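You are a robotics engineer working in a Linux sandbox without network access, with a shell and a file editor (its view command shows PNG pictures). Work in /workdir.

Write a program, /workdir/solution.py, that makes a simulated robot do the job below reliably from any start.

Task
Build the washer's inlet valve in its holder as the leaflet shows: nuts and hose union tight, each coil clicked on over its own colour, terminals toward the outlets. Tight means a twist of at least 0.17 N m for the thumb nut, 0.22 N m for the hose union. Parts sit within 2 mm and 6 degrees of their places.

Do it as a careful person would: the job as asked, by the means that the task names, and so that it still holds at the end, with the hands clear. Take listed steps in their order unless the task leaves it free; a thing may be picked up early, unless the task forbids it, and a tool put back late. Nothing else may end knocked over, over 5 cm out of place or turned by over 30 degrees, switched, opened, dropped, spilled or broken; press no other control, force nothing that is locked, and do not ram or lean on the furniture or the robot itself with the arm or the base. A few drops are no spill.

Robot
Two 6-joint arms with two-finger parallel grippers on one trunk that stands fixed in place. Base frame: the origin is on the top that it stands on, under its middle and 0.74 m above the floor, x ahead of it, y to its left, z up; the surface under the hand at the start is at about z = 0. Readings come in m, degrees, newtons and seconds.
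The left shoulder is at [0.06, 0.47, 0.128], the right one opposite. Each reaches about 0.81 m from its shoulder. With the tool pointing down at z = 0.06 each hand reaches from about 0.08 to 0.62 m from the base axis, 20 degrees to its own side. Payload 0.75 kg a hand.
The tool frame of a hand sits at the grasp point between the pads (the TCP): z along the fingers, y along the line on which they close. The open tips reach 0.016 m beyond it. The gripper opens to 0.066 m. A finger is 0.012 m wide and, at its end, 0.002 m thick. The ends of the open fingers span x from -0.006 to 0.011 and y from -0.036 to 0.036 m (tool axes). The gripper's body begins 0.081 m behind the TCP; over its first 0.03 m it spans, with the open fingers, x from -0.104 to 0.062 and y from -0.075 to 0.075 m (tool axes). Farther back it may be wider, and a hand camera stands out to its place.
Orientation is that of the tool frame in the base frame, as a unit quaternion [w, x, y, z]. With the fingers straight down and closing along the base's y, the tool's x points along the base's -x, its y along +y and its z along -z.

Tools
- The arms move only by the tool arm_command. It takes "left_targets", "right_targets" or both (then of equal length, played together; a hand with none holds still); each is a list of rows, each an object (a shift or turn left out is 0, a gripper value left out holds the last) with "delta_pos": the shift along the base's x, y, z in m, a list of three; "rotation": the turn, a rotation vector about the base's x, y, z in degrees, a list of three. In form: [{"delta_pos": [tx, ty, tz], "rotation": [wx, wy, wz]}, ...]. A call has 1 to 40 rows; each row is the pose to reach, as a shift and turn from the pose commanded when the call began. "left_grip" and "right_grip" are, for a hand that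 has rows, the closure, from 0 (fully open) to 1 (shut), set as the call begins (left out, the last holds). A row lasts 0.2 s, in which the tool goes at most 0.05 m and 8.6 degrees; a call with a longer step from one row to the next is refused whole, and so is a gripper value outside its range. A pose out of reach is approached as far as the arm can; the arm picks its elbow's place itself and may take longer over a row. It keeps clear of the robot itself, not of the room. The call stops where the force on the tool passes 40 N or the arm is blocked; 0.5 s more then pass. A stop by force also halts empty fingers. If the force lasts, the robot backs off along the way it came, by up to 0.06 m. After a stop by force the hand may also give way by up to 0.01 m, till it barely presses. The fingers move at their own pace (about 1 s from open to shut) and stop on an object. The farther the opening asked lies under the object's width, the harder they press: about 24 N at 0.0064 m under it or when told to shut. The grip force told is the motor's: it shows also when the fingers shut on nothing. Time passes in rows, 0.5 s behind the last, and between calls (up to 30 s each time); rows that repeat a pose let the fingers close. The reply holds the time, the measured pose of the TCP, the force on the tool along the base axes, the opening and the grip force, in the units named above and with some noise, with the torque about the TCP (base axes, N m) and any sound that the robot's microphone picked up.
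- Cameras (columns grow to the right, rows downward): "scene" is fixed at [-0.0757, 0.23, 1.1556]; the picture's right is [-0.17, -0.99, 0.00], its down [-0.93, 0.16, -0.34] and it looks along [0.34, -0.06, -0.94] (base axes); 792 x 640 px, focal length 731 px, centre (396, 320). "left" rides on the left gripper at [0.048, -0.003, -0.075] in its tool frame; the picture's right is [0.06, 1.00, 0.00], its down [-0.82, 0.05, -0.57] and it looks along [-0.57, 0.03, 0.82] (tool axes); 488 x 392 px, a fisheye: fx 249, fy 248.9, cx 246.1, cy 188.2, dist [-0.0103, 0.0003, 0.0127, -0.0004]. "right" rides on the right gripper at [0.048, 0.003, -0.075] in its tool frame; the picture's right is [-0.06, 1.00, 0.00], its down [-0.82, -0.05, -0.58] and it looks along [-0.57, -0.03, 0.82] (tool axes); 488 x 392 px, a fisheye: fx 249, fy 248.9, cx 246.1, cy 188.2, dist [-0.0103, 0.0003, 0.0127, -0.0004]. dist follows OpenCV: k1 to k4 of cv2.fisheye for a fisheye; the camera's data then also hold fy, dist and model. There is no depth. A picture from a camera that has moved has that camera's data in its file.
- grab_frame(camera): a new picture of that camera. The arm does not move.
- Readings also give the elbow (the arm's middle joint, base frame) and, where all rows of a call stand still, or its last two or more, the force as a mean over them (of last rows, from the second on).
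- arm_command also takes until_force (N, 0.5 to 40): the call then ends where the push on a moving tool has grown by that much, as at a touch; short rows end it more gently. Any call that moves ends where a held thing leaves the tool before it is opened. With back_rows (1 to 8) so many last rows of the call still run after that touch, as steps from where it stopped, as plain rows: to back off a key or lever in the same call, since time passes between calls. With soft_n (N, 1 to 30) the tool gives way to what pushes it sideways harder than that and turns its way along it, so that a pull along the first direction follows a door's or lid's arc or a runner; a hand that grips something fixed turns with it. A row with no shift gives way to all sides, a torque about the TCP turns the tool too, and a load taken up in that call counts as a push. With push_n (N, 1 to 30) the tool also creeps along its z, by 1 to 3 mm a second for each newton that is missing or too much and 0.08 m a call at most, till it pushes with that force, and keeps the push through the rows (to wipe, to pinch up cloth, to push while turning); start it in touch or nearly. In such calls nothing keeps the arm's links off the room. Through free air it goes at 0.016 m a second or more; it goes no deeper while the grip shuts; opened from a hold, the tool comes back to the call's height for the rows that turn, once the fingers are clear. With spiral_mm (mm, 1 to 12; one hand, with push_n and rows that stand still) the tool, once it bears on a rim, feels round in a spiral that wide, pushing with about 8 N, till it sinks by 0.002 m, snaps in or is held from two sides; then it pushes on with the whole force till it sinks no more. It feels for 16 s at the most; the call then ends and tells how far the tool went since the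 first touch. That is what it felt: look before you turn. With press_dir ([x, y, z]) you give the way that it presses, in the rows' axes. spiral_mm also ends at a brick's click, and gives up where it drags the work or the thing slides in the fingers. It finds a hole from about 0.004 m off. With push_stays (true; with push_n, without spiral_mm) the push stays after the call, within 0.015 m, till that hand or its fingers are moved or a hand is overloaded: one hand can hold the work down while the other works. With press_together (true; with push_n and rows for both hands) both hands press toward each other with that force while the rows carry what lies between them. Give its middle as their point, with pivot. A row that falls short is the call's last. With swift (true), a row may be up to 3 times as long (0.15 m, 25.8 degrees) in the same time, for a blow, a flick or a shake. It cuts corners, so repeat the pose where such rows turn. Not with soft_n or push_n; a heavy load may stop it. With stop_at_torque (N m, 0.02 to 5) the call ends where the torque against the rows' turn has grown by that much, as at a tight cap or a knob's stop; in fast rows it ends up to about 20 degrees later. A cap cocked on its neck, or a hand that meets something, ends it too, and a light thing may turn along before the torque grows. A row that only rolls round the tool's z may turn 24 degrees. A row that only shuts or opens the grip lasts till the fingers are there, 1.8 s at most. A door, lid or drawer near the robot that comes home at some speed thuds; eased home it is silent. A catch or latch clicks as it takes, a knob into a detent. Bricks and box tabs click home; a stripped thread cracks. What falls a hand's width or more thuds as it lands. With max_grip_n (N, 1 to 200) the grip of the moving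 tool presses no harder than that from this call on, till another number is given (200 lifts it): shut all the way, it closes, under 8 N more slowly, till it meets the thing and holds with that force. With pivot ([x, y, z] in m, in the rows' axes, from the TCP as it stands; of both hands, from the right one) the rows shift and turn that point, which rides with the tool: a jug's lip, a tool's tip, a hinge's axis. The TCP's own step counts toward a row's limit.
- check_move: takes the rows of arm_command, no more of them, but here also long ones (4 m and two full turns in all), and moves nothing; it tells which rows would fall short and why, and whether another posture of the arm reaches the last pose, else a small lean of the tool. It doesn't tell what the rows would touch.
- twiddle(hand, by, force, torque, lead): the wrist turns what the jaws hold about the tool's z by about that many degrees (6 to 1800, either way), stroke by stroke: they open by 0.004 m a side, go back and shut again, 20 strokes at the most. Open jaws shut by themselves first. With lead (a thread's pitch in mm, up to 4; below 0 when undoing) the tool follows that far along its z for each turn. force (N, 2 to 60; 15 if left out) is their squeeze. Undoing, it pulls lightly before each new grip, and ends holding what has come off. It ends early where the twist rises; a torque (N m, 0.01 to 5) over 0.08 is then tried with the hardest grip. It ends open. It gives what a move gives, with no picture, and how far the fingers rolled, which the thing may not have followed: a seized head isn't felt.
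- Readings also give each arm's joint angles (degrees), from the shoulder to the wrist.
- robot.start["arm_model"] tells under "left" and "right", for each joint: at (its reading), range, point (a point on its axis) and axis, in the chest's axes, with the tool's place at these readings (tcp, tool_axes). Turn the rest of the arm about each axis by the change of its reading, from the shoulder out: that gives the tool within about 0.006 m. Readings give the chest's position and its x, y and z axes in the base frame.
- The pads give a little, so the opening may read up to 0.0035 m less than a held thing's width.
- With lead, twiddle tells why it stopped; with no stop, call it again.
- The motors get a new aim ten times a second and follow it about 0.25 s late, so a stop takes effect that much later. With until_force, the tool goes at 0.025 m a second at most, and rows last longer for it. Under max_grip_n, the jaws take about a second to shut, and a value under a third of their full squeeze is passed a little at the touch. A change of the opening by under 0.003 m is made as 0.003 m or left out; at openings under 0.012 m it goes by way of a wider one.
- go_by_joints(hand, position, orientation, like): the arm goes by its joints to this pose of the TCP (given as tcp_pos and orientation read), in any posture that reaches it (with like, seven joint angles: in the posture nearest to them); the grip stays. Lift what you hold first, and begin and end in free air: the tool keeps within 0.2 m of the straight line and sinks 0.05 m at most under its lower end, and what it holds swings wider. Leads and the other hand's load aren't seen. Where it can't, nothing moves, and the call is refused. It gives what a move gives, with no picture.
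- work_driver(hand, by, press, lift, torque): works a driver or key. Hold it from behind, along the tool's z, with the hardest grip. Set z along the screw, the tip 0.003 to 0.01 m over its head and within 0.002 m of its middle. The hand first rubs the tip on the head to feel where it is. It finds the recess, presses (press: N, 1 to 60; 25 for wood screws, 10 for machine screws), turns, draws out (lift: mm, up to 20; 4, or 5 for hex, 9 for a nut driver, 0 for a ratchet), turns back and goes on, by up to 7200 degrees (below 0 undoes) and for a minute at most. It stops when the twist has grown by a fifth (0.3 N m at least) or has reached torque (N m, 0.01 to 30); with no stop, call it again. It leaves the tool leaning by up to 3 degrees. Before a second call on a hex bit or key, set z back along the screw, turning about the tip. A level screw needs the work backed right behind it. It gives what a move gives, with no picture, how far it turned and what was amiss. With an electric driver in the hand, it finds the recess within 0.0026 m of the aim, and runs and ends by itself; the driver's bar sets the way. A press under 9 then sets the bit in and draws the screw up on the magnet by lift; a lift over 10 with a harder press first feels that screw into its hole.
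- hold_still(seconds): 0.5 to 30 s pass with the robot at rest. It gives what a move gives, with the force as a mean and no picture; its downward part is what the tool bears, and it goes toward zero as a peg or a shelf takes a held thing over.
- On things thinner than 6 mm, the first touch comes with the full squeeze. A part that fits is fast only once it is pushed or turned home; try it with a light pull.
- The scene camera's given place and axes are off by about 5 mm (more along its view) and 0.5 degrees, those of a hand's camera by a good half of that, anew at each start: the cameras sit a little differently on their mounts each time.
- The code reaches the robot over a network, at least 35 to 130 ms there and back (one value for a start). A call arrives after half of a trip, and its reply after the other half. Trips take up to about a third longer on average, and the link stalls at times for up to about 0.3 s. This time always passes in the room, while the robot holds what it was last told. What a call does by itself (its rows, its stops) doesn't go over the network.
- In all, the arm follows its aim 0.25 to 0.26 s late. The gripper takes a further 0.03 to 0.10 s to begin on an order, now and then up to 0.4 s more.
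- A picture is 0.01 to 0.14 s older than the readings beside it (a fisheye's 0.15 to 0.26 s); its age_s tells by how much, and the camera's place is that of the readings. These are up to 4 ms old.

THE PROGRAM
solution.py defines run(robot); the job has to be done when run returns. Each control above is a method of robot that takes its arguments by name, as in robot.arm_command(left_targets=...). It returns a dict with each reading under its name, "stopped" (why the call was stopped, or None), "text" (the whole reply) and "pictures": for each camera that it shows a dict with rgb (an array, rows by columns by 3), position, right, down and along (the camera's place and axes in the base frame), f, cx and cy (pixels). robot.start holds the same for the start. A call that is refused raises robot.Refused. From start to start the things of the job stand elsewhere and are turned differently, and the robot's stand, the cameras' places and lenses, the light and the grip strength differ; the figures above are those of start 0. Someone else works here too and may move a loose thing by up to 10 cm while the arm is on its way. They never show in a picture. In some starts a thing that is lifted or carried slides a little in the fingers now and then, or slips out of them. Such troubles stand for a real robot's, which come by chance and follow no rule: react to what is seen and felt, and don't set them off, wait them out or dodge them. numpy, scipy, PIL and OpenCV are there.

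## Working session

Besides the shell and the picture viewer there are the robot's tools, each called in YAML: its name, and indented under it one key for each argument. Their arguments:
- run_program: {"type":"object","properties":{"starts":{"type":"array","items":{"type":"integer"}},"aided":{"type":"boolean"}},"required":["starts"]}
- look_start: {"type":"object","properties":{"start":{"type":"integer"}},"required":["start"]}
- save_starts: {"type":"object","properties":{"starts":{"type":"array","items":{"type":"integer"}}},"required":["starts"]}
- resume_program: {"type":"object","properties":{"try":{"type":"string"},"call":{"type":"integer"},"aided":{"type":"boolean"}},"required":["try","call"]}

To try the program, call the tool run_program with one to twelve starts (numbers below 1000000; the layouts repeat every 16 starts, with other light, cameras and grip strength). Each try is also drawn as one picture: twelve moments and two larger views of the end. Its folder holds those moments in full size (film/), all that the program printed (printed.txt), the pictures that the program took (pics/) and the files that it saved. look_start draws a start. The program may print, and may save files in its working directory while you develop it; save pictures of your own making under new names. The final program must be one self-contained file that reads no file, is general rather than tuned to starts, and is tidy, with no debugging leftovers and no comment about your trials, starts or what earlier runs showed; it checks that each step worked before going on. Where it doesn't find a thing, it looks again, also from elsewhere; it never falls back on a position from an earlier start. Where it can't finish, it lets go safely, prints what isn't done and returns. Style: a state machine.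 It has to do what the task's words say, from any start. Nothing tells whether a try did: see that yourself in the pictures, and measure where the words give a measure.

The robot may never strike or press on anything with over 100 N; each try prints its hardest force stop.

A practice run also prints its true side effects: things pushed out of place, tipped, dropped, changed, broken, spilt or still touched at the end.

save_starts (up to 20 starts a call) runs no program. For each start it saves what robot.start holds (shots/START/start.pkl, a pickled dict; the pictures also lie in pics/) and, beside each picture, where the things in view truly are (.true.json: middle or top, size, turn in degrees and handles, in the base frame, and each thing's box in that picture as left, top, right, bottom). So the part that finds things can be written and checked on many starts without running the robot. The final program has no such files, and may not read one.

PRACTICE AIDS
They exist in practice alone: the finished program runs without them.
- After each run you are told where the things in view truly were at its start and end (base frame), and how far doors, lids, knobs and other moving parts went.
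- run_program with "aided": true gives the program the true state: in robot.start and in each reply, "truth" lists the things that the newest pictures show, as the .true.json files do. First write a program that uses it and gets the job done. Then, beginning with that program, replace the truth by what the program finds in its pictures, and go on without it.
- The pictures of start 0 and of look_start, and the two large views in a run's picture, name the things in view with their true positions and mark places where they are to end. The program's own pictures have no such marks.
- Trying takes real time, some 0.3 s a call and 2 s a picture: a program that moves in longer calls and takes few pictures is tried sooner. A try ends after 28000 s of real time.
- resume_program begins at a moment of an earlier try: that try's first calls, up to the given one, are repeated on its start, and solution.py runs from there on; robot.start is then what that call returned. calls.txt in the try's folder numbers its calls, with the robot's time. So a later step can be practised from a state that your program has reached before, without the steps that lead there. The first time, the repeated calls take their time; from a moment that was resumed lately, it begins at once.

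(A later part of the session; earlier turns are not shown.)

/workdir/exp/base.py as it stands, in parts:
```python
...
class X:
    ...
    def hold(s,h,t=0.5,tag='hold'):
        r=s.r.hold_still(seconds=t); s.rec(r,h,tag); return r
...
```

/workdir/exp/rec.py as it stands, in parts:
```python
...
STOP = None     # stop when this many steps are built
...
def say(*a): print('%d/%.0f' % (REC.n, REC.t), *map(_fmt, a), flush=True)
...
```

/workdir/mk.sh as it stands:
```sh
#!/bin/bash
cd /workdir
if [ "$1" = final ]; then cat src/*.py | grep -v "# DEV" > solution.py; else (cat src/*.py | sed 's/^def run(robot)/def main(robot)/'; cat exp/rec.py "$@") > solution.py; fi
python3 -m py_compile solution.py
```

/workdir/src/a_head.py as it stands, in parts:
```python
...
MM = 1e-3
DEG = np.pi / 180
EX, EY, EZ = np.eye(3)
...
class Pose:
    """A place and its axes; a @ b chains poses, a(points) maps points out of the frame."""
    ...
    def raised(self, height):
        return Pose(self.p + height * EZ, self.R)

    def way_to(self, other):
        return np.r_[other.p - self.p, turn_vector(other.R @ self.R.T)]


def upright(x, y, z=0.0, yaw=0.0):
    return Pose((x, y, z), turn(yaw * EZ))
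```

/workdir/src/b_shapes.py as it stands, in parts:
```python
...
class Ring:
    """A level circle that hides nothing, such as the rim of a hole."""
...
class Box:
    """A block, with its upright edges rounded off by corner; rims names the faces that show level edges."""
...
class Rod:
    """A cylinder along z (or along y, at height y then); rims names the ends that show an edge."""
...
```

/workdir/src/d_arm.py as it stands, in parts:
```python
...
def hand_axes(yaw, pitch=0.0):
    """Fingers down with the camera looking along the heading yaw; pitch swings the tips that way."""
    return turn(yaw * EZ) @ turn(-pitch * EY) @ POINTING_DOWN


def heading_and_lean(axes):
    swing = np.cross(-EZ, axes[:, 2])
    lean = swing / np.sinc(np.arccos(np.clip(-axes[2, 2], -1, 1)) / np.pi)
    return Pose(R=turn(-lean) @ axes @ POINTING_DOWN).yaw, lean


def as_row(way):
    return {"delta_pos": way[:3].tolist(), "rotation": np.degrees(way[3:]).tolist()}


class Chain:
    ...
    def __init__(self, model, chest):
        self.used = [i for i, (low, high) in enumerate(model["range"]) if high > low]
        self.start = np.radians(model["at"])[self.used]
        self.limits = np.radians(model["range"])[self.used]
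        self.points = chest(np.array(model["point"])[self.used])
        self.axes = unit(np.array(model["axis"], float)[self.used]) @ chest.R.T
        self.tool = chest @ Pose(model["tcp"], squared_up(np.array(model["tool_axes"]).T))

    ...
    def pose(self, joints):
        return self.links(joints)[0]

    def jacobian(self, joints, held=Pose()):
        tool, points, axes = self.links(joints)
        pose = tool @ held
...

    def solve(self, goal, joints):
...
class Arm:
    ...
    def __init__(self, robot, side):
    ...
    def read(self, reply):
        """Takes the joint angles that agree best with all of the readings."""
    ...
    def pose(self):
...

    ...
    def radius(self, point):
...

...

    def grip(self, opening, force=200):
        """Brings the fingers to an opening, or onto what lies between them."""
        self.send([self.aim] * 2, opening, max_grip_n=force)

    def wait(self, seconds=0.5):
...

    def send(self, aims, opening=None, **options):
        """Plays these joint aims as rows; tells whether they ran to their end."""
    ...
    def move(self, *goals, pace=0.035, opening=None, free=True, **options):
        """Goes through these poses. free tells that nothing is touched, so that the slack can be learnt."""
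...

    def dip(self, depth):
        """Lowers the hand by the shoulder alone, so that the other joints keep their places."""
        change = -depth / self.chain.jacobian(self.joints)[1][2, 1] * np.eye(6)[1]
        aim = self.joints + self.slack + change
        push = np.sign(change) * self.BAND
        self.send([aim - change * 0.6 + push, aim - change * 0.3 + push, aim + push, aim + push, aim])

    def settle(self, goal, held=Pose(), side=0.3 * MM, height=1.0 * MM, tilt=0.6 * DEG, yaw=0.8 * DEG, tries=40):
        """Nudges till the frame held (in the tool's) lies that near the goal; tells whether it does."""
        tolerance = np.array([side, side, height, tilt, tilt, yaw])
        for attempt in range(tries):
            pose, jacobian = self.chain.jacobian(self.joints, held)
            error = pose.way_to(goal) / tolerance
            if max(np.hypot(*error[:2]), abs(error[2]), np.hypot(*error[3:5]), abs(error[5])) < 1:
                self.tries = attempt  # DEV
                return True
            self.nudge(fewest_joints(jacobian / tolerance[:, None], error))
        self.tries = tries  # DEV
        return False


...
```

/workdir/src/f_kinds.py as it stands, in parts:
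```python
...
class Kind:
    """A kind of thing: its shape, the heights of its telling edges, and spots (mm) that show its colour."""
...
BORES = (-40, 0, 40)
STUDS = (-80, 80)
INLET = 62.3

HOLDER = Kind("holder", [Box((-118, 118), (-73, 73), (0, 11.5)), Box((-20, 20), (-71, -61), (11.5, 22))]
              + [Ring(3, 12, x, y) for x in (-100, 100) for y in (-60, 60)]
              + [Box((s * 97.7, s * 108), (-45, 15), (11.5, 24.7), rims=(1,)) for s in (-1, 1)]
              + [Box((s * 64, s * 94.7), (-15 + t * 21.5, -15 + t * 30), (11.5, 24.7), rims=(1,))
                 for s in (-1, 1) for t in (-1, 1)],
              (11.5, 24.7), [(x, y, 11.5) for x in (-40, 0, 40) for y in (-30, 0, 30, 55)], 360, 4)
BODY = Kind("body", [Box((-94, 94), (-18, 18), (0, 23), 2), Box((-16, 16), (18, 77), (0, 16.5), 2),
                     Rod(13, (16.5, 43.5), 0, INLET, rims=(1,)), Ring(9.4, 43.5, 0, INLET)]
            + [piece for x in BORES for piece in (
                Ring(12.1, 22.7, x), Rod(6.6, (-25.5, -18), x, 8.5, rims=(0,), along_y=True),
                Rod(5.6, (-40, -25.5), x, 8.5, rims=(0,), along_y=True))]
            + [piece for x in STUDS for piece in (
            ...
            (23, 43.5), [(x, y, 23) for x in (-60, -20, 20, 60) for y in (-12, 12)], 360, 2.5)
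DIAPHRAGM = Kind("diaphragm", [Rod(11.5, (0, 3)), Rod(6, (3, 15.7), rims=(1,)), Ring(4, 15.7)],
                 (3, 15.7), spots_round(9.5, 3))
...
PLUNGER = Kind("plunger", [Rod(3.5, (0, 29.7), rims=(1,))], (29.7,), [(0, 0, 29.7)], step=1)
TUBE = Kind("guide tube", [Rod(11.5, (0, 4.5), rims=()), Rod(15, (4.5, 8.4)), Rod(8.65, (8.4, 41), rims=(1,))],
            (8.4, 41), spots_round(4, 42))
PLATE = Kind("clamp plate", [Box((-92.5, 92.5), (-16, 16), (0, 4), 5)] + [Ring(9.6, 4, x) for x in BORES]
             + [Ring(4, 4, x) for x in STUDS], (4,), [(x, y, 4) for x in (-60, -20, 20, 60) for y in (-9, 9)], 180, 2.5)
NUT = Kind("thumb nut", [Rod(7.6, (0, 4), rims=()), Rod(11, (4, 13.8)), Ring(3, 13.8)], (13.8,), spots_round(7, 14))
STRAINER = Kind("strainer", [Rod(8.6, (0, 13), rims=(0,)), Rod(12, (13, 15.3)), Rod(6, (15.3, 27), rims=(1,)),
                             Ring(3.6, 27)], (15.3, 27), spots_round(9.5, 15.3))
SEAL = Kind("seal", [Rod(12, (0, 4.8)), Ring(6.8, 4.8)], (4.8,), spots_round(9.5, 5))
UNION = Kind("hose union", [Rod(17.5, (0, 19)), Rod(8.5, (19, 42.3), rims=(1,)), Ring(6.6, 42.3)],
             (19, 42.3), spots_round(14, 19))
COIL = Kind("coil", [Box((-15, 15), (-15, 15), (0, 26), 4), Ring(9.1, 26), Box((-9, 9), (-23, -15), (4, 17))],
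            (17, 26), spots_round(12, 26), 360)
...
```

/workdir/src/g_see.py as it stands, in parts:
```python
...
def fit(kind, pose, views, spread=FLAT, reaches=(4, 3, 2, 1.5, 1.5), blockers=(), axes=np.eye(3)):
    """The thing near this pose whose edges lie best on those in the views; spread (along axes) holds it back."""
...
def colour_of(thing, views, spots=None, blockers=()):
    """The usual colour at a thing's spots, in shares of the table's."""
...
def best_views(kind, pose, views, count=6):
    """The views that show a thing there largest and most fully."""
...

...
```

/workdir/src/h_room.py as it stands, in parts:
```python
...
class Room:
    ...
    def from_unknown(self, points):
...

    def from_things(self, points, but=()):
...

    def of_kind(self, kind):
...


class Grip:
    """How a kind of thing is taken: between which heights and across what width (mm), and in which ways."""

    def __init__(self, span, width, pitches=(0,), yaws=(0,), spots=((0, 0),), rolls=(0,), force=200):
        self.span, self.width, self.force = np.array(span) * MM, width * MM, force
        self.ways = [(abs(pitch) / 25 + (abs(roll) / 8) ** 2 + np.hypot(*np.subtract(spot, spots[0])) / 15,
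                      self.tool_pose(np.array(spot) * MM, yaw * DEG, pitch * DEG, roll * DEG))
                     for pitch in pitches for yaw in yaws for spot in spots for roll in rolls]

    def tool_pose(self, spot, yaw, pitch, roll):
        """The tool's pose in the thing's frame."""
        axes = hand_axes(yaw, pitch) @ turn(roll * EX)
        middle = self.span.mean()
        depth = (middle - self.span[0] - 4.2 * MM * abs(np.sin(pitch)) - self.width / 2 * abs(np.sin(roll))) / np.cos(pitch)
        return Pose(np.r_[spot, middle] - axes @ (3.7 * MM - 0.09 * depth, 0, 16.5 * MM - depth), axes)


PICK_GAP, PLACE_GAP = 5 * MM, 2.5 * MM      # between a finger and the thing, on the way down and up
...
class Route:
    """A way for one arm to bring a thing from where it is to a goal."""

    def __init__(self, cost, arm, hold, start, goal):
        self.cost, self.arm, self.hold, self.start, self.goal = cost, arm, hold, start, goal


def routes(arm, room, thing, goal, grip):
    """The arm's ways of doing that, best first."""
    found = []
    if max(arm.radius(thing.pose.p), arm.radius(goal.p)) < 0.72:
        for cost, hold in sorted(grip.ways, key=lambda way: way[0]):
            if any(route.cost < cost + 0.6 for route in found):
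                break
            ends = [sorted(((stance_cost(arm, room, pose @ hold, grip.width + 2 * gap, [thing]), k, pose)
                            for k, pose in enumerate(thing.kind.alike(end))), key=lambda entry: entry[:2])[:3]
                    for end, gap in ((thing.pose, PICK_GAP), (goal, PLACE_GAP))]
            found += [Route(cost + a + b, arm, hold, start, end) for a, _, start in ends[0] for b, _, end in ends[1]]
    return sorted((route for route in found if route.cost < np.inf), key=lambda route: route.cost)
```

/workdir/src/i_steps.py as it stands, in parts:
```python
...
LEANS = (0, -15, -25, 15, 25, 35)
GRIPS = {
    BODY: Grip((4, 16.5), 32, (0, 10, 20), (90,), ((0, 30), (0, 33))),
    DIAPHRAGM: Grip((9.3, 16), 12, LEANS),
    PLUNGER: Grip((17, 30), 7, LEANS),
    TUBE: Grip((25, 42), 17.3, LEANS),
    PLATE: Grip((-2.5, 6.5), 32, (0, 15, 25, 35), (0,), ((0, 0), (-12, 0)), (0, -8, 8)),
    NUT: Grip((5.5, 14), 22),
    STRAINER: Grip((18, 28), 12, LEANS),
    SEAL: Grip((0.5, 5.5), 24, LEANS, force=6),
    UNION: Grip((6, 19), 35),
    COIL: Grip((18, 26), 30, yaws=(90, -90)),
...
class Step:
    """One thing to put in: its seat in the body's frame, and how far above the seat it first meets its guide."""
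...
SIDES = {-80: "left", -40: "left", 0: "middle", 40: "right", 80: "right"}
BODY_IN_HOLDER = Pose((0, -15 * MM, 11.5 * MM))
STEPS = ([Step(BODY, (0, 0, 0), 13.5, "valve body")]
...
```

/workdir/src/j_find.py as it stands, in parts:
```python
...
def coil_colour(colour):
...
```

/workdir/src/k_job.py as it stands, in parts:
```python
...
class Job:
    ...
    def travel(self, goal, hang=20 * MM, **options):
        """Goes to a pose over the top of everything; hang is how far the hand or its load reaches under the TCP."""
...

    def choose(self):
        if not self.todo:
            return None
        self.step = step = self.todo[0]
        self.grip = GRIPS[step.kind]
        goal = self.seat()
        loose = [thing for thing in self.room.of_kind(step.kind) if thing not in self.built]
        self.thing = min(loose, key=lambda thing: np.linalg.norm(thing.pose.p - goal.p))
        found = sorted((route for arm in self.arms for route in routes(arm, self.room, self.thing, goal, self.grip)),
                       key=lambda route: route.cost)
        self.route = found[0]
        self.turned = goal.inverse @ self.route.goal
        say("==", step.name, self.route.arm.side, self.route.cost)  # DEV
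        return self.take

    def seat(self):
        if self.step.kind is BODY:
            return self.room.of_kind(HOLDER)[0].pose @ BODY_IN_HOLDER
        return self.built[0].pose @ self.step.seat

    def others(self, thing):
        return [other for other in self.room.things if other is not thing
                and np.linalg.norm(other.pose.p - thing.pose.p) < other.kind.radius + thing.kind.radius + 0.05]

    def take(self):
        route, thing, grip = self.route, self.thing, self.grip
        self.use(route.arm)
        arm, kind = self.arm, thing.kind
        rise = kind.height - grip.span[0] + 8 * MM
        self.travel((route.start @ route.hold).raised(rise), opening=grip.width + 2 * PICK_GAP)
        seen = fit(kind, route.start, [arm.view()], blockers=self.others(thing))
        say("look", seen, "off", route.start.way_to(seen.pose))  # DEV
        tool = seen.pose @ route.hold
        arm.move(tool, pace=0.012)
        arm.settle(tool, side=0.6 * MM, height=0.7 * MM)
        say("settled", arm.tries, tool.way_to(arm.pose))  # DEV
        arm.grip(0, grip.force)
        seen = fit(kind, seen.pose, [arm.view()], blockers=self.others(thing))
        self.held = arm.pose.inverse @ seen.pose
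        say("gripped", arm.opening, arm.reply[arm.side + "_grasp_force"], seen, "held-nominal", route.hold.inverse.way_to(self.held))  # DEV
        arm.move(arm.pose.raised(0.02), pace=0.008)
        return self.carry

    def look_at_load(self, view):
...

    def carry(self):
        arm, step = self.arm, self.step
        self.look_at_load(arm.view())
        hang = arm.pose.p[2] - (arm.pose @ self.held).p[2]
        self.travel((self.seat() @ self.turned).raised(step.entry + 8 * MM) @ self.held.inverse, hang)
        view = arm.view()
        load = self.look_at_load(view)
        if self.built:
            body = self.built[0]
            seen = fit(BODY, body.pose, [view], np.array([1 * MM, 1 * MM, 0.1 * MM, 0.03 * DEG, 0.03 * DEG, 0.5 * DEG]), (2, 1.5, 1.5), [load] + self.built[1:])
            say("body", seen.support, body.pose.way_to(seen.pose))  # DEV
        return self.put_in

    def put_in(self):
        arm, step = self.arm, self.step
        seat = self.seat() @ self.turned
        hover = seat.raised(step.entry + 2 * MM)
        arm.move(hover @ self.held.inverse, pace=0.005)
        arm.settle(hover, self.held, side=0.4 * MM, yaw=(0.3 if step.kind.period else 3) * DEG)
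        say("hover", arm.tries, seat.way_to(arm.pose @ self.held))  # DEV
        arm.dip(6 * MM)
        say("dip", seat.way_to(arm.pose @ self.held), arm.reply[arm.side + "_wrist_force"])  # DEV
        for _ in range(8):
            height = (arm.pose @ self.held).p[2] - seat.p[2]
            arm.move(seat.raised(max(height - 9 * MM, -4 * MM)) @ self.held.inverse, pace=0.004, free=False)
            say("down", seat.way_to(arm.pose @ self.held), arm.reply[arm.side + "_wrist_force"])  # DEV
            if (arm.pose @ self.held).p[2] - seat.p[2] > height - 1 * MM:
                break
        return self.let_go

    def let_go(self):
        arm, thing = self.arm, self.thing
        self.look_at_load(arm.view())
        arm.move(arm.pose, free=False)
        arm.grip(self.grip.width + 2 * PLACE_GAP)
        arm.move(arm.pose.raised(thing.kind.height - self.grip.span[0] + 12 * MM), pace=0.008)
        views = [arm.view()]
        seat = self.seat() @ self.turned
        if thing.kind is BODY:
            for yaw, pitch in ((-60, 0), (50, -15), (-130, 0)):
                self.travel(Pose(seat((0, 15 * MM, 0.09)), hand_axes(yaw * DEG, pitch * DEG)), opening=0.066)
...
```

```bash
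cd /workdir && python3 - <<'E'
s=open('src/f_kinds.py').read()
s=s.replace("INLET = 62.3","INLET = 62")
a=s.index('BODY = Kind'); b=s.index('DIAPHRAGM =')
s=s[:a]+'''BODY = Kind("body", [Box((-94, 94), (-18, 18), (0, 23.8), 2), Box((-16, 16), (18, 77.7), (0, 17), 2),
                     Rod(13, (17, 45.1), 0, INLET, rims=(1,)), Ring(9.3, 45.1, 0, INLET)]
            + [piece for x in BORES for piece in (
                Ring(12.1, 23.8, x), Rod(6.6, (-25.5, -18), x, 8.5, rims=(0,), along_y=True),
                Rod(5.6, (-40, -25.5), x, 8.5, rims=(0,), along_y=True))]
            + [piece for x in STUDS for piece in (
                Box((x - 12, x + 12), (-12, 12), (23.8, 27.8), rims=(1,)), Rod(3, (27.8, 47.3), x, rims=(1,)))],
            (23.8, 45.1), [(x, y, 24) for x in (-60, -20, 20, 60) for y in (-12, 12)], 360, 2.5)
'''+s[b:]
s=s.replace("(0, 11.5)), Box((-20, 20), (-71, -61), (11.5, 22))]","(0, 11.8)), Box((-20, 20), (-71, -61), (11.8, 22))]").replace("(11.5, 24.7)","(11.8, 24.8)").replace("(x, y, 11.5)","(x, y, 12)")
open('src/f_kinds.py','w').write(s)

s=open('src/h_room.py').read()
s=s.replace('''rolls=(0,), force=200):
        self.span, self.width, self.force = np.array(span) * MM, width * MM, force''','''rolls=(0,), force=200, turns=False):
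        self.span, self.width, self.force, self.turns = np.array(span) * MM, width * MM, force, turns''')
s=s.replace('''        return Pose(np.r_[spot, middle] - axes @ (3.7 * MM - 0.09 * depth, 0, 16.5 * MM - depth), axes)''','''        across = 0 if self.turns else 3.7 * MM - 0.09 * depth       # what is to be turned is held on the wrist's axis
        return Pose(np.r_[spot, middle] - axes @ (across, 0, 16.5 * MM - depth), axes)''')
s+='''

def relays(giver, taker, room, thing, goal, grip):
    """The giver's ways of setting a thing down on the table where the taker can fetch it to the goal, best first."""
    spots = room.grid[::3, ::3].reshape(-1, 3)
    space = np.minimum(room.from_unknown(spots), room.from_things(spots + 5 * MM * EZ, [thing])) - thing.kind.radius
    reach = np.max([np.linalg.norm(spots[:, :2] - arm.shoulder[:2], axis=1) for arm in (giver, taker)], 0)
    merit = np.minimum(space, 0.045) - reach + np.minimum(np.linalg.norm(spots, axis=1), 0.17) - (space < 0.015)
    found = []
    for _ in range(4):
        spot = upright(*spots[merit.argmax(), :2], 0, goal.yaw)
        merit[np.linalg.norm(spots - spot.p, axis=1) < 0.04] = -np.inf
        first = routes(giver, room, thing, spot, grip)
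        second = first and routes(taker, room, thing, goal, grip, spot)
        found += [Route(route.cost + second[0].cost, giver, route.hold, route.start, route.goal, True)
                  for route in first if second]
        if any(route.cost < 3 for route in found):
            break
    return sorted(found, key=lambda route: route.cost)
'''
s=s.replace('''    def __init__(self, cost, arm, hold, start, goal):
        self.cost, self.arm, self.hold, self.start, self.goal = cost, arm, hold, start, goal''','''    def __init__(self, cost, arm, hold, start, goal, relay=False):
        self.cost, self.arm, self.hold, self.start, self.goal, self.relay = cost, arm, hold, start, goal, relay''')
s=s.replace('''def routes(arm, room, thing, goal, grip):
    """The arm's ways of doing that, best first."""
    found = []
    if max(arm.radius(thing.pose.p), arm.radius(goal.p)) < 0.72:''','''def routes(arm, room, thing, goal, grip, start=None):
    """The arm's ways of doing that, best first."""
    found, start = [], start or thing.pose
    if max(arm.radius(start.p), arm.radius(goal.p)) < 0.72:''')
s=s.replace("((thing.pose, PICK_GAP), (goal, PLACE_GAP))","((start, PICK_GAP), (goal, PLACE_GAP))")
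s=s.replace("[Route(cost + a + b, arm, hold, start, end) for a, _, start in ends[0] for b, _, end in ends[1]]","[Route(cost + a + b, arm, hold, first, last) for a, _, first in ends[0] for b, _, last in ends[1]]")
open('src/h_room.py','w').write(s)

s=open('src/i_steps.py').read()
s=s.replace("Grip((9.3, 16), 12, LEANS)","Grip((10, 16), 12, LEANS, force=3)")
s=s.replace("Grip((5.5, 14), 22)","Grip((5.5, 14), 22, turns=True)").replace("Grip((6, 19), 35)","Grip((6, 19), 35, turns=True)").replace("force=6","force=3")
a=s.index("BODY_IN_HOLDER")
s=s[:a]+'''BODY_IN_HOLDER = Pose((0, -15 * MM, 12 * MM))
STEPS = ([Step(BODY, (0, 0, 0), 13, "valve body")]
         + [Step(DIAPHRAGM, (x, 0, 15), 9, SIDES[x] + " diaphragm") for x in BORES]
         + [Step(PLUNGER, (x, 0, 18), 13, SIDES[x] + " plunger") for x in BORES]
         + [Step(TUBE, (x, 0, 19.5), 28.5, SIDES[x] + " guide tube") for x in BORES]
         + [Step(PLATE, (0, 0, 28), 33.5, "clamp plate")]
         + [Step(NUT, (x, 0, 32), 16, SIDES[x] + " thumb nut") for x in STUDS]
         + [Step(STRAINER, (0, INLET, 33), 13, "strainer"), Step(SEAL, (0, INLET, 48.5), 12.5, "seal"),
            Step(UNION, (0, INLET, 37), 24, "hose union")]
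         + [Step(COIL, (x, 0, 32), 29.5, SIDES[x] + " coil") for x in (0, -40, 40)])
'''
open('src/i_steps.py','w').write(s)

s=open('src/d_arm.py').read()
a=s.index("    def dip("); b=s.index("    def settle(")
s=s[:a]+'''    def dipped(self, joints, depth):
        """The joint readings at which the shoulder alone has lowered the hand by depth."""
        return joints - depth / self.chain.jacobian(joints)[1][2, 1] * np.eye(6)[1]

    def dip(self, depth):
        """Lowers the hand by the shoulder alone, so that the other joints keep their places; it presses but lightly."""
        goal = self.dipped(self.joints, depth)
        way, extra = np.sign(goal - self.joints), 0
        while True:
            short = way @ (goal - self.joints)
            peak = goal + self.slack + way * (self.BAND + extra)
            self.send([peak - way * short * share for share in (0.6, 0.3, 0, 0)] + [peak - way * self.BAND])
            short = way @ (goal - self.joints)
            extra += min(short, 0.4 * DEG)
            if short < 0.12 * DEG or extra > 1.1 * DEG:
                break
        if short < 0.12 * DEG:
            self.slack += way * extra

'''+s[b:]
open('src/d_arm.py','w').write(s)

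s=open('src/k_job.py').read()
a=s.index("    def choose(self)"); b=s.index("    def seat(self)")
s=s[:a]+'''    def choose(self):
        if not self.todo:
            return None
        self.step = step = self.todo[0]
        self.grip = grip = GRIPS[step.kind]
        goal = self.seat()
        loose = [thing for thing in self.room.of_kind(step.kind) if thing not in self.built]
        if step.kind is COIL:
            loose = [thing for thing in loose if coil_colour(thing.colour) == self.ring_colour(step)]
        self.thing = thing = min(loose, key=lambda thing: np.linalg.norm(thing.pose.p - goal.p))
        found = sorted((route for arm in self.arms for route in routes(arm, self.room, thing, goal, grip)),
                       key=lambda route: route.cost)
        if step.kind in (NUT, UNION, COIL) and not (found and found[0].cost < 2.5):
            giver, taker = sorted(self.arms, key=lambda arm: arm.radius(goal.p), reverse=True)
            found = sorted(found + relays(giver, taker, self.room, thing, goal, grip), key=lambda route: route.cost + route.relay)
        self.route = found[0]
        self.turned = goal.inverse @ self.route.goal
        say("==", step.name, self.route.arm.side, self.route.cost, "relay" * self.route.relay, self.route.goal.p, self.route.goal.yaw / DEG, heading_and_lean(self.route.hold.R)[1] / DEG)  # DEV
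        return self.take

    def ring_colour(self, step):
        body = self.built[0]
        spots = [(step.seat.p[0] + a * MM, -22 * MM, 15.2 * MM) for a in (-1.5, 0, 1.5)]
        return coil_colour(colour_of(body, body.views, spots))

'''+s[b:]
a=s.index("    def carry(self)")
s=s[:a]+'''    def carry(self):
        arm, step = self.arm, self.step
        self.look_at_load(arm.view())
        hang = arm.pose.p[2] - (arm.pose @ self.held).p[2]
        if self.route.relay:
            self.travel(self.route.goal.raised(8 * MM) @ self.held.inverse, hang)
            return self.set_down
        self.travel((self.seat() @ self.turned).raised(step.entry + 8 * MM) @ self.held.inverse, hang)
        view = arm.view()
        load = self.look_at_load(view)
        if self.built:
            body = self.built[0]
            seen = fit(BODY, body.pose, [view], np.array([1 * MM, 1 * MM, 0.1 * MM, 0.03 * DEG, 0.03 * DEG, 0.5 * DEG]), (2, 1.5, 1.5), [load] + self.built[1:])
            say("body", seen.support, body.pose.way_to(seen.pose))  # DEV
            body.pose = seen.pose
        return self.put_in

    def lower(self, seat, most=13 * MM):
        """Lowers the load toward a seat till it is there or bears on something; tells how far above it it is."""
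        arm, slack, lead = self.arm, self.arm.slack.copy(), 7 * MM
        height = (arm.pose @ self.held).p[2] - seat.p[2]
        while lead <= most:
            before = height
            arm.move(seat.raised(max(height, 3 * MM) - lead) @ self.held.inverse, pace=0.004, free=False)
            height = (arm.pose @ self.held).p[2] - seat.p[2]
            say("down", lead, seat.way_to(arm.pose @ self.held), arm.reply[arm.side + "_wrist_force"])  # DEV
            if before - height < 1.5 * MM:
                lead += 3 * MM
                if height < 1 * MM:
                    break
        return height

    def set_down(self):
        self.look_at_load(self.arm.view())
        self.lower(self.route.goal)
        self.release()
        self.thing.pose = fit(self.thing.kind, self.route.goal, [self.arm.view()], reaches=(8, 6, 4, 3, 2, 1.5)).pose
        say("relayed", self.route.goal.way_to(self.thing.pose))  # DEV
        return self.choose

    def put_in(self):
        arm, step = self.arm, self.step
        seat = self.seat() @ self.turned
        inside = arm.chain.solve(seat.raised(step.entry - 1 * MM) @ self.held.inverse, arm.joints)
        hover = arm.chain.pose(arm.dipped(inside, -3 * MM)) @ self.held
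        arm.move(hover @ self.held.inverse, pace=0.005)
        arm.settle(hover, self.held, side=0.35 * MM, yaw=(0.3 if step.kind.period else 3) * DEG)
        say("hover", arm.tries, seat.way_to(arm.pose @ self.held))  # DEV
        arm.dip((arm.pose @ self.held).p[2] - seat.p[2] - step.entry + 4 * MM)
        say("dip", seat.way_to(arm.pose @ self.held), arm.reply[arm.side + "_wrist_force"])  # DEV
        self.lower(seat)
        return self.screw if self.grip.turns else self.press if step.kind is COIL else self.let_go

    def screw(self):
        arm = self.arm
        arm.move(arm.pose, free=False)
        for _ in range(3):
            arm.read(self.robot.twiddle(hand=arm.side, by=1440, torque=0.25, lead=1.0))
            say("twiddle", self.seat().way_to(arm.pose @ self.held), [line for line in arm.reply["text"].split("\\n") if not line.startswith(("left_", "right_", "chest"))])  # DEV
            if arm.reply["stopped"]:
                break
        arm.aim = arm.joints + arm.slack
        return self.let_go

    def press(self):
        arm = self.arm
        row = as_row(np.zeros(6))
        arm.read(self.robot.arm_command(**{arm.side + "_targets": [row] * 15}, push_n=25))
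        say("press", self.seat().way_to(arm.pose @ self.held), arm.reply[arm.side + "_wrist_force"], [line for line in arm.reply["text"].split("\\n") if not line.startswith(("left_", "right_", "chest"))])  # DEV
        arm.wait(1)
        say("after", self.seat().way_to(arm.pose @ self.held), arm.reply[arm.side + "_wrist_force"])  # DEV
        arm.aim = arm.joints + arm.slack
        return self.let_go

    def release(self):
        arm = self.arm
        arm.move(arm.pose, free=False)
        arm.grip(self.grip.width + 2 * PLACE_GAP)
        arm.move(arm.pose.raised(self.thing.kind.height - self.grip.span[0] + 12 * MM), pace=0.008)

    def let_go(self):
        arm, thing = self.arm, self.thing
        self.look_at_load(arm.view())
        self.release()
        arm.grip(0.05)
        views = [arm.view()]
        seat = self.seat() @ self.turned
        if thing.kind is BODY:
            for yaw, pitch in ((-60, 0), (50, -15), (-130, 0)):
                self.travel(Pose(seat((0, 15 * MM, 0.09)), hand_axes(yaw * DEG, pitch * DEG)), opening=0.066)
                views.append(arm.view())
        thing.pose, thing.views = seat, views
        seen = fit(thing.kind, seat, views, np.array([3 * MM, 3 * MM, 3 * MM, 1 * DEG, 1 * DEG, 3 * DEG]), blockers=self.others(thing))
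        say("placed", seen, seat.way_to(seen.pose))  # DEV
        if thing.kind is BODY:
            thing.pose = fit(BODY, seen.pose, views, blockers=self.others(thing)).pose
        self.built.append(thing)
        self.todo.pop(0)
        return self.choose
'''
open('src/k_job.py','w').write(s)
E
cat > exp/x.py <<'E'
RESUME=('014_start17',152); STOP=11
def patch(job):
    b=job.built[0]; b.pose=upright(.30138,.07997,.012,b.pose.yaw); b.views=best_views(BODY,b.pose,job.views)
    job.ring_colour=None; del job.ring_colour
E
ls runs/014_start17/ck* | tr '\n' ' '; ./mk.sh exp/x.py
```

```text
runs/014_start17/ck0_survey.pkl runs/014_start17/ck108_take_stock.pkl runs/014_start17/ck119_carry.pkl runs/014_start17/ck124_put_in.pkl runs/014_start17/ck136_let_go.pkl runs/014_start17/ck152_choose.pkl runs/014_start17/ck160_carry.pkl runs/014_start17/ck165_put_in.pkl runs/014_start17/ck177_let_go.pkl runs/014_start17/ck184_choose.pkl runs/014_start17/ck195_carry.pkl runs/014_start17/ck200_put_in.pkl runs/014_start17/ck212_let_go.pkl runs/014_start17/ck219_choose.pkl runs/014_start17/ck229_carry.pkl runs/014_start17/ck234_put_in.pkl runs/014_start17/ck246_let_go.pkl runs/014_start17/ck253_choose.pkl 
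```

resume_program:
  try: "014_start17"
  call: 152

```text
start 17: the program ran to its end; ended at 931 s after 453 calls; force stops 0; side effects: none; picture: runs/015_start17/film.png
truly, at the start (base frame, m): valve body middle [0.459, 0.303, 0.024], turned -87.0 degrees; diaphragm middle [0.278, 0.252, 0.008], turned -128.0 degrees; plunger middle [0.124, -0.069, 0.02], turned -84.0 degrees; guide tube middle [0.363, 0.253, 0.021], turned -96.0 degrees; diaphragm middle [0.207, 0.215, 0.008], turned -105.0 degrees; plunger middle [0.128, -0.109, 0.02], turned -84.0 degrees; guide tube middle [0.352, 0.307, 0.021], turned -86.0 degrees; diaphragm middle [0.146, 0.367, 0.008], turned -70.0 degrees; plunger middle [0.133, -0.148, 0.02], turned -84.0 degrees; guide tube middle [0.338, 0.386, 0.021], turned -91.0 degrees; clamp plate middle [0.491, -0.103, 0.016], turned -88.0 degrees; inlet strainer middle [0.215, 0.439, 0.014], turned -122.0 degrees; seal ring middle [0.138, -0.195, 0.025], turned -84.0 degrees; red coil middle [0.277, -0.262, 0.013], turned -107.0 degrees; yellow coil middle [0.284, -0.09, 0.013], turned -109.0 degrees; green coil middle [0.233, -0.17, 0.013], turned -69.0 degrees
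truly, at the end (base frame, m): valve body middle [0.309, 0.08, 0.036], turned -90.0 degrees; guide tube middle [0.29, 0.12, 0.052], turned -66.0 degrees; guide tube middle [0.29, 0.08, 0.052], turned -87.0 degrees; guide tube middle [0.29, 0.04, 0.052], turned -102.0 degrees; clamp plate middle [0.29, 0.081, 0.042], turned -90.0 degrees; inlet strainer middle [0.215, 0.439, 0.014], turned -122.0 degrees; seal ring middle [0.138, -0.195, 0.025], turned -84.0 degrees; yellow coil middle [0.284, -0.09, 0.013], turned -109.0 degrees; green coil middle [0.233, -0.17, 0.013], turned -69.0 degrees; hose union middle [0.369, -0.221, 0.021], turned -126.0 degrees; plunger block middle [0.131, -0.133, 0.013], turned -84.0 degrees; plate rest middle [0.488, -0.103, 0.007], turned -88.0 degrees; leaflet middle [0.644, 0.444, 0.133], turned -90.0 degrees

467/746 in hand 0.57 0.0163 [-0.2 -0.0 -0.2 | -0.0 -0.5 0.0]
473/753 placed guide tube [301.7  79.7  31.9] y-29.8 s0.40 [0.4 -0.4 0.3 | -0.8 -0.3 -0.0]
473/753 == right guide tube left 0.32  [0.3  0.04 0.03] -29.76 [ 0. -0.  0.]
476/759 look guide tube [346.9 387.1  -0.1] y-15.0 s0.69 off [-0.1 0.1 0.0 | -0.0 -0.0 -0.0]
482/767 settled 5 [-0.2 -0.1 0.3 | -0.2 0.2 -0.3]
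485/770 gripped 0.016 24.50 guide tube [347.  387.   -0.1] y-15.0 s0.67 held-nominal [-0.4 0.2 0.3 | -0.2 -0.2 -0.3]
488/773 in hand 0.64 0.016 [0.1 -0.0 -0.4 | -0.0 -0.2 -0.0]
491/779 in hand 0.53 0.016 [-0.1 0.0 -0.7 | 0.1 -0.5 0.0]
491/779 body 0.70 [0.1 -0.0 0.0 | 0.0 -0.0 -0.0]
496/785 hover 4 [0.3 -0.5 29.5 | -0.3 -0.2 0.2]
499/790 dip [-0.4 -0.2 24.3 | 0.2 0.2 0.3] [1.7, -1.2, 0.6]
500/792 down 0.007 [0.9 -0.9 19.2 | -0.3 -0.0 0.1] [-1.7, 0.9, -0.1]
501/794 down 0.007 [-0.2 -0.5 12.4 | -0.0 -0.1 0.0] [-0.2, 2.2, -0.6]
502/796 down 0.007 [1.3 -1.3 9.4 | -0.6 -0.3 0.0] [0.0, 1.3, 0.0]
503/797 down 0.007 [0.1 0.4 2.7 | -0.2 -0.1 0.0] [-1.8, 4.0, -1.6]
504/799 down 0.007 [0.2 -1.2 0.1 | -0.4 -0.1 -0.0] [0.6, -1.7, 4.2]
505/801 down 0.007 [-0.3 -0.1 -0.1 | -0.3 -0.0 -0.1] [-3.1, 5.9, -0.4]
507/802 in hand 0.48 0.0157 [0.6 0.0 -0.8 | 0.0 0.9 -0.0]
513/809 placed guide tube [301.3  39.6  31.7] y-29.8 s0.44 [-0.4 -0.5 0.0 | -0.8 -0.5 0.0]
513/809 == clamp plate right 2.91  [0.3  0.08 0.04] 90.23 [  0. -15.   0.]
517/820 look clamp plate [ 501.8 -102.    14.1] y92.4 s0.65 off [-0.4 -0.3 0.4 | 0.1 -0.0 -0.1]
556/868 settled 38 [-0.5 -0.1 -0.4 | -0.0 0.2 0.3]
559/870 gripped 0.0317 23.60 clamp plate [ 501.7 -101.4   14.4] y92.4 s0.54 held-nominal [-0.9 0.2 0.0 | 0.1 0.0 0.3]
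562/874 in hand 0.67 0.0317 [-0.2 0.1 -0.6 | 0.0 -0.1 0.1]
565/878 in hand 0.65 0.0317 [-0.3 0.0 -0.3 | 0.0 -0.2 0.1]
565/878 body 0.61 [-0.4 0.1 -0.0 | 0.0 0.0 -0.3]
589/908 hover 23 [0.3 0.3 35.1 | 0.3 -0.2 -0.1]
591/912 dip [-0.0 0.3 31.3 | -0.1 0.0 -0.1] [-1.4, -3.5, -1.1]
592/913 down 0.007 [-0.6 -0.3 24.7 | -0.1 0.1 0.0] [2.2, 5.3, 0.4]
593/915 down 0.007 [-0.6 -1.3 18.2 | -0.2 0.0 0.1] [-3.7, -8.5, -3.3]
594/917 down 0.007 [-0.6 -0.5 11.0 | -0.1 0.1 0.0] [1.8, 4.1, -1.2]
595/919 down 0.007 [-1.0 -1.8 3.7 | -0.3 0.1 0.1] [-3.5, -7.5, -2.7]
596/921 down 0.007 [-0.0 -0.2 0.2 | 0.4 -0.2 -0.0] [1.0, 0.8, 1.5]
597/923 down 0.007 [0.2 0.1 0.1 | 0.4 -0.2 -0.0] [2.9, 3.3, 4.2]
599/924 in hand 0.45 0.0317 [-0.4 0.1 -0.6 | 0.0 -0.0 -0.0]
605/931 placed clamp plate [301.1  79.9  41.9] y90.0 s0.64 [-0.0 -0.3 1.8 | 0.3 -0.0 -0.0]
```

```bash
cd /workdir && head -112 runs/015_start17/printed.txt | cut -c1-140 | sed 's/ | [^]]*\]/]/' | grep -v "in hand\| body " ; grep "in hand\| body " runs/015_start17/printed.txt | cut -c1-80 | head -40
```

```text
152/0 == left diaphragm left 2.68  [0.3  0.12 0.03] -59.70 [ 0. -0.  0.]
155/307 look diaphragm [217.4 215.2   0. ] y-45.0 s0.74 off [0.0 -0.0 -0.0]
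161/315 settled 5 [-0.4 -0.2 0.4]
164/318 gripped 0.0062 8.90 diaphragm [217.6 215.2  -0. ] y-45.0 s0.13 held-nominal [0.0 0.7 0.8]
180/338 hover 9 [0.4 -0.3 12.0]
183/343 dip [-0.6 -0.0 4.8] [0.3, -0.1, 0.3]
184/345 down 0.007 [-0.3 -1.1 -0.1] [-1.9, 2.2, 4.3]
185/347 down 0.007 [0.1 -1.3 -1.2] [0.7, 0.8, 6.1]
193/355 placed diaphragm [300.7 119.4  27. ] y-59.7 s0.82 [-0.4 -0.7 -0.0]
193/355 == middle diaphragm left 2.68  [0.3  0.08 0.03] -59.74 [ 0. -0.  0.]
196/362 look diaphragm [288.1 252.9  -0.1] y-45.0 s0.78 off [0.0 -0.0 -0.0]
197/364 settled 0 [-0.3 0.1 0.3]
200/367 gripped 0.0062 10.10 diaphragm [288.3 253.   -0.1] y-45.0 s0.15 held-nominal [-0.1 0.5 0.6]
219/391 hover 12 [0.3 -0.7 12.0]
222/396 dip [-0.3 0.8 4.4] [1.8, -3.8, 0.3]
223/398 down 0.007 [0.5 0.3 -0.0] [-0.6, 1.3, 1.7]
224/400 down 0.007 [1.1 -0.4 -0.5] [2.2, -3.6, 4.6]
232/408 placed diaphragm [301.9  79.9  27.4] y-59.8 s0.84 [0.4 -0.0 0.4]
232/408 == right diaphragm left 3.66  [0.3  0.04 0.03] -44.76 [ 0. 15. -0.]
235/416 look diaphragm [155.5 366.8  -0.1] y-45.0 s0.89 off [0.3 0.1 -0.0]
239/421 settled 3 [0.3 0.3 0.3]
242/424 gripped 0.0072 4.80 diaphragm [155.5 366.6  -0.1] y-45.0 s0.35 held-nominal [-0.0 -1.0 0.4]
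255/443 hover 6 [0.1 -0.5 11.7]
259/450 dip [-1.1 1.0 4.8] [1.7, -1.6, 0.7]
260/452 down 0.007 [0.4 -0.4 -1.2] [3.4, -5.3, 0.4]
261/453 down 0.007 [-0.3 -0.5 -3.1] [0.4, 0.4, 0.6]
262/455 down 0.007 [-0.7 0.4 -4.2] [-3.8, 5.6, -1.5]
270/463 placed diaphragm [301.2  39.5  27. ] y-44.7 s0.29 [0.1 -0.5 -0.1]
270/463 == left plunger left 1.25  [0.3  0.12 0.03] -59.74 [ 0. -0.  0.]
273/471 look plunger [135.4 -69.    5. ] y-75.0 s0.63 off [-0.2 0.1 -0.0]
277/477 settled 3 [0.1 0.5 -0.1]
280/480 gripped 0.0059 24.20 plunger [135.4 -69.    5. ] y-75.0 s0.00 held-nominal [-0.7 0.5 -0.1]
292/496 hover 5 [0.3 -0.4 15.5]
295/501 dip [-0.7 0.4 8.4] [0.0, -0.2, -0.3]
296/503 down 0.007 [0.0 0.3 0.7] [-0.3, 1.0, 2.3]
297/505 down 0.007 [1.0 -1.2 -0.4] [-1.6, 1.8, 3.6]
305/514 placed plunger [301.2 119.5  30.6] y-59.7 s0.54 [0.6 -0.7 0.6]
305/514 == middle plunger left 1.87  [0.3  0.08 0.03] -29.70 [  0. -15.   0.]
308/522 look plunger [ 140.  -108.6    5. ] y-75.0 s0.72 off [0.0 0.1 -0.0]
314/530 settled 5 [0.2 -0.2 -0.5]
317/533 gripped 0.0059 23.60 plunger [ 140.8 -108.8    5. ] y-75.0 s0.45 held-nominal [0.2 -0.0 -0.4]
328/549 hover 4 [0.4 -0.4 14.7]
331/554 dip [-1.1 0.4 7.9] [0.4, -1.2, 0.4]
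332/556 down 0.007 [0.3 0.1 1.9] [-0.2, -0.9, 0.6]
333/557 down 0.007 [1.3 -0.8 0.1] [-0.3, 0.9, 3.9]
334/559 down 0.007 [1.3 -1.0 0.6] [-2.2, 3.2, 1.3]
342/568 placed plunger [301.   80.2  29.9] y-29.7 s0.44 [0.1 -0.3 -0.2]
342/568 == right plunger right 1.74  [0.3  0.04 0.03] 135.25 [ 0. -0.  0.]
346/582 look plunger [ 144.6 -148.3    5. ] y90.0 s0.53 off [0.1 -0.1 -0.0]
352/590 settled 5 [-0.3 0.1 0.0]
355/592 gripped 0.0059 24.50 plunger [ 144.6 -148.3    5. ] y90.0 s0.00 held-nominal [-0.0 0.5 0.0]
373/615 hover 11 [-0.0 0.2 15.5]
375/619 dip [-0.5 -1.4 8.6] [-4.2, -7.9, -1.3]
376/620 down 0.007 [-1.1 -0.4 2.8] [-3.5, -7.9, -1.5]
377/622 down 0.007 [-0.7 -0.1 -0.1] [4.0, 9.2, 8.1]
378/624 down 0.007 [-0.6 0.3 1.3] [0.7, 0.6, 2.5]
379/626 down 0.01 [-0.5 0.6 -0.1] [-4.0, -7.6, 4.4]
387/635 placed plunger [301.1  40.5  30.6] y135.1 s0.34 [-0.1 0.2 0.5]
387/635 == left guide tube left 0.33  [0.3  0.12 0.03] -14.85 [ 0. -0.  0.]
391/646 look guide tube [373.5 254.3  -0.1] y-45.0 s0.70 off [0.3 0.3 0.0]
394/650 settled 2 [-0.5 -0.2 0.6]
397/652 gripped 0.0165 23.80 guide tube [373.1 253.7  -0.1] y-45.0 s0.62 held-nominal [-0.4 0.1 0.7]
417/678 hover 13 [0.3 -0.2 30.4]
418/680 dip [-0.8 0.7 21.8] [0.2, 0.8, -1.7]
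419/681 down 0.007 [-0.1 -1.1 16.0] [1.4, -1.7, 0.2]
420/683 down 0.007 [0.1 -0.2 8.7] [1.0, -1.4, -1.0]
421/685 down 0.007 [-0.7 0.1 2.4] [-0.6, 0.2, -0.8]
422/687 down 0.007 [0.3 -0.6 0.1] [-1.3, 3.5, 0.4]
423/688 down 0.007 [0.4 -0.9 -0.4] [-1.8, 3.0, 0.9]
431/697 placed guide tube [301.4 119.7  32. ] y-14.8 s0.42 [0.3 -0.7 0.3]
431/697 == middle guide tube left 0.31  [0.3  0.08 0.03] -29.75 [ 0. -0.  0.]
434/702 look guide tube [361.3 308.   -0.1] y-30.0 s0.68 off [0.2 0.3 0.0]
445/716 settled 10 [0.0 -0.1 -0.1]
448/719 gripped 0.0163 24.10 guide tube [361.7 308.3  -0.1] y-30.0 s0.64 held-nominal [-0.2 0.1 -0.1]
458/732 hover 3 [0.0 -0.2 30.2]
460/736 dip [-0.3 0.9 25.4] [-2.2, 3.1, -2.2]
461/737 down 0.007 [-0.3 -0.7 19.4] [-0.2, 1.4, -1.1]
462/739 down 0.007 [0.0 -0.2 13.0] [-1.6, 2.3, -1.8]
463/741 down 0.007 [-0.6 -0.0 6.2] [1.0, -2.1, 0.5]
464/743 down 0.007 [-0.2 -0.5 -0.2] [1.4, -3.2, 2.2]
465/744 down 0.007 [-0.1 -0.5 -0.2] [-0.4, 0.8, 5.2]
167/322 in hand 0.13 0.0062 [-0.4 0.0 0.3 | 0.0 -0.7 0.0]
170/326 in hand 0.34 0.0062 [-0.1 0.0 0.0 | 0.0 -0.4 0.0]
170/326 body 0.62 [-0.0 0.1 0.0 | 0.0 -0.0 -0.0]
187/348 in hand 0.30 0.0062 [0.1 -0.0 -0.5 | -0.0 0.2 0.0]
203/371 in hand 0.13 0.0062 [-0.3 0.0 0.4 | 0.0 -0.6 0.0]
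206/375 in hand 0.23 0.0062 [-0.1 0.0 0.4 | 0.0 -0.3 0.0]
206/375 body 0.65 [0.2 -0.1 0.0 | 0.0 -0.0 -0.0]
226/401 in hand 0.45 0.0062 [0.4 -0.0 -0.8 | -0.0 0.6 -0.0]
245/428 in hand 0.34 0.0072 [-0.1 0.0 0.1 | 0.0 -0.6 0.0]
248/434 in hand 0.37 0.0074 [-0.1 0.0 -0.2 | 0.0 -0.6 0.0]
248/434 body 0.42 [-0.6 0.1 -0.0 | -0.0 -0.0 0.0]
264/456 in hand 0.44 0.0074 [0.3 0.0 -0.2 | 0.0 0.3 0.0]
283/483 in hand 0 0.0059 [0.0 0.0 0.0 | -0.0 0.0 0.0]
286/488 in hand 0 0.0059 [-0.0 -0.0 -0.0 | -0.0 0.0 -0.0]
286/488 body 0.47 [-0.1 0.2 -0.0 | -0.0 -0.0 0.0]
299/506 in hand 0 0.0059 [-0.0 0.0 0.0 | -0.0 0.0 0.0]
320/536 in hand 0.54 0.0059 [0.1 0.0 -0.1 | 0.0 0.3 -0.0]
323/541 in hand 0.59 0.0059 [0.2 0.0 0.2 | 0.0 0.6 -0.0]
323/541 body 0.60 [0.0 0.3 0.1 | 0.0 -0.0 -0.0]
336/560 in hand 0.38 0.0059 [-0.1 0.0 0.1 | 0.0 0.1 -0.0]
358/595 in hand 0.43 0.0059 [-0.1 -0.0 -0.0 | -0.0 0.1 -0.0]
361/600 in hand 0.26 0.0059 [-0.0 -0.0 0.1 | -0.0 0.2 0.0]
361/600 body 0.53 [0.2 -0.3 -0.0 | 0.0 0.0 -0.1]
381/627 in hand 0.13 0.0059 [0.1 0.0 0.1 | 0.0 -0.2 0.0]
400/656 in hand 0.64 0.0165 [0.1 0.0 -0.9 | 0.0 -0.7 0.0]
403/660 in hand 0.44 0.0165 [0.3 0.1 -0.9 | 0.1 -0.4 0.0]
403/660 body 0.68 [0.1 0.1 0.0 | -0.0 -0.0 0.1]
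425/690 in hand 0.53 0.0165 [-0.3 0.1 -0.4 | 0.0 -0.8 0.0]
451/722 in hand 0.67 0.0163 [-0.1 -0.0 -0.7 | -0.0 -0.7 0.0]
454/727 in hand 0.51 0.0163 [0.0 0.0 -1.0 | -0.0 -0.8 -0.0]
454/727 body 0.73 [0.2 -0.2 0.0 | 0.0 -0.0 -0.0]
467/746 in hand 0.57 0.0163 [-0.2 -0.0 -0.2 | -0.0 -0.5 0.0]
488/773 in hand 0.64 0.016 [0.1 -0.0 -0.4 | -0.0 -0.2 -0.0]
491/779 in hand 0.53 0.016 [-0.1 0.0 -0.7 | 0.1 -0.5 0.0]
491/779 body 0.70 [0.1 -0.0 0.0 | 0.0 -0.0 -0.0]
507/802 in hand 0.48 0.0157 [0.6 0.0 -0.8 | 0.0 0.9 -0.0]
562/874 in hand 0.67 0.0317 [-0.2 0.1 -0.6 | 0.0 -0.1 0.1]
565/878 in hand 0.65 0.0317 [-0.3 0.0 -0.3 | 0.0 -0.2 0.1]
565/878 body 0.61 [-0.4 0.1 -0.0 | 0.0 0.0 -0.3]
599/924 in hand 0.45 0.0317 [-0.4 0.1 -0.6 | 0.0 -0.0 -0.0]
```

```bash
cd /workdir
sed -i 's/Grip((10, 16), 12, LEANS, force=3)/Grip((10, 16), 12, LEANS, squeeze=3)/; s/force=3)/squeeze=3)/' src/i_steps.py
python3 - <<'E'
s=open('/workdir/src/h_room.py').read()
s=s.replace("force=200, turns=False):\n        self.span, self.width, self.force, self.turns = np.array(span) * MM, width * MM, force, turns","squeeze=66, turns=False):\n        self.span, self.width, self.turns = np.array(span) * MM, width * MM, turns\n        self.shut = max(width - squeeze, 0) * MM")
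open('/workdir/src/h_room.py','w').write(s)
s=open('/workdir/src/k_job.py').read()
s=s.replace("arm.grip(0, grip.force)","arm.grip(grip.shut)")
open('/workdir/src/k_job.py','w').write(s)
s=open('/workdir/src/d_arm.py').read()
s=s.replace("def grip(self, opening, force=200):","def grip(self, opening):").replace("self.send([self.aim] * 2, opening, max_grip_n=force)","self.send([self.aim] * 2, opening)")
open('/workdir/src/d_arm.py','w').write(s)
E
cat > exp/x.py <<'E'
RESUME=('015_start17',605); STOP=13
E
./mk.sh exp/x.py
```

```text
(no output)
```

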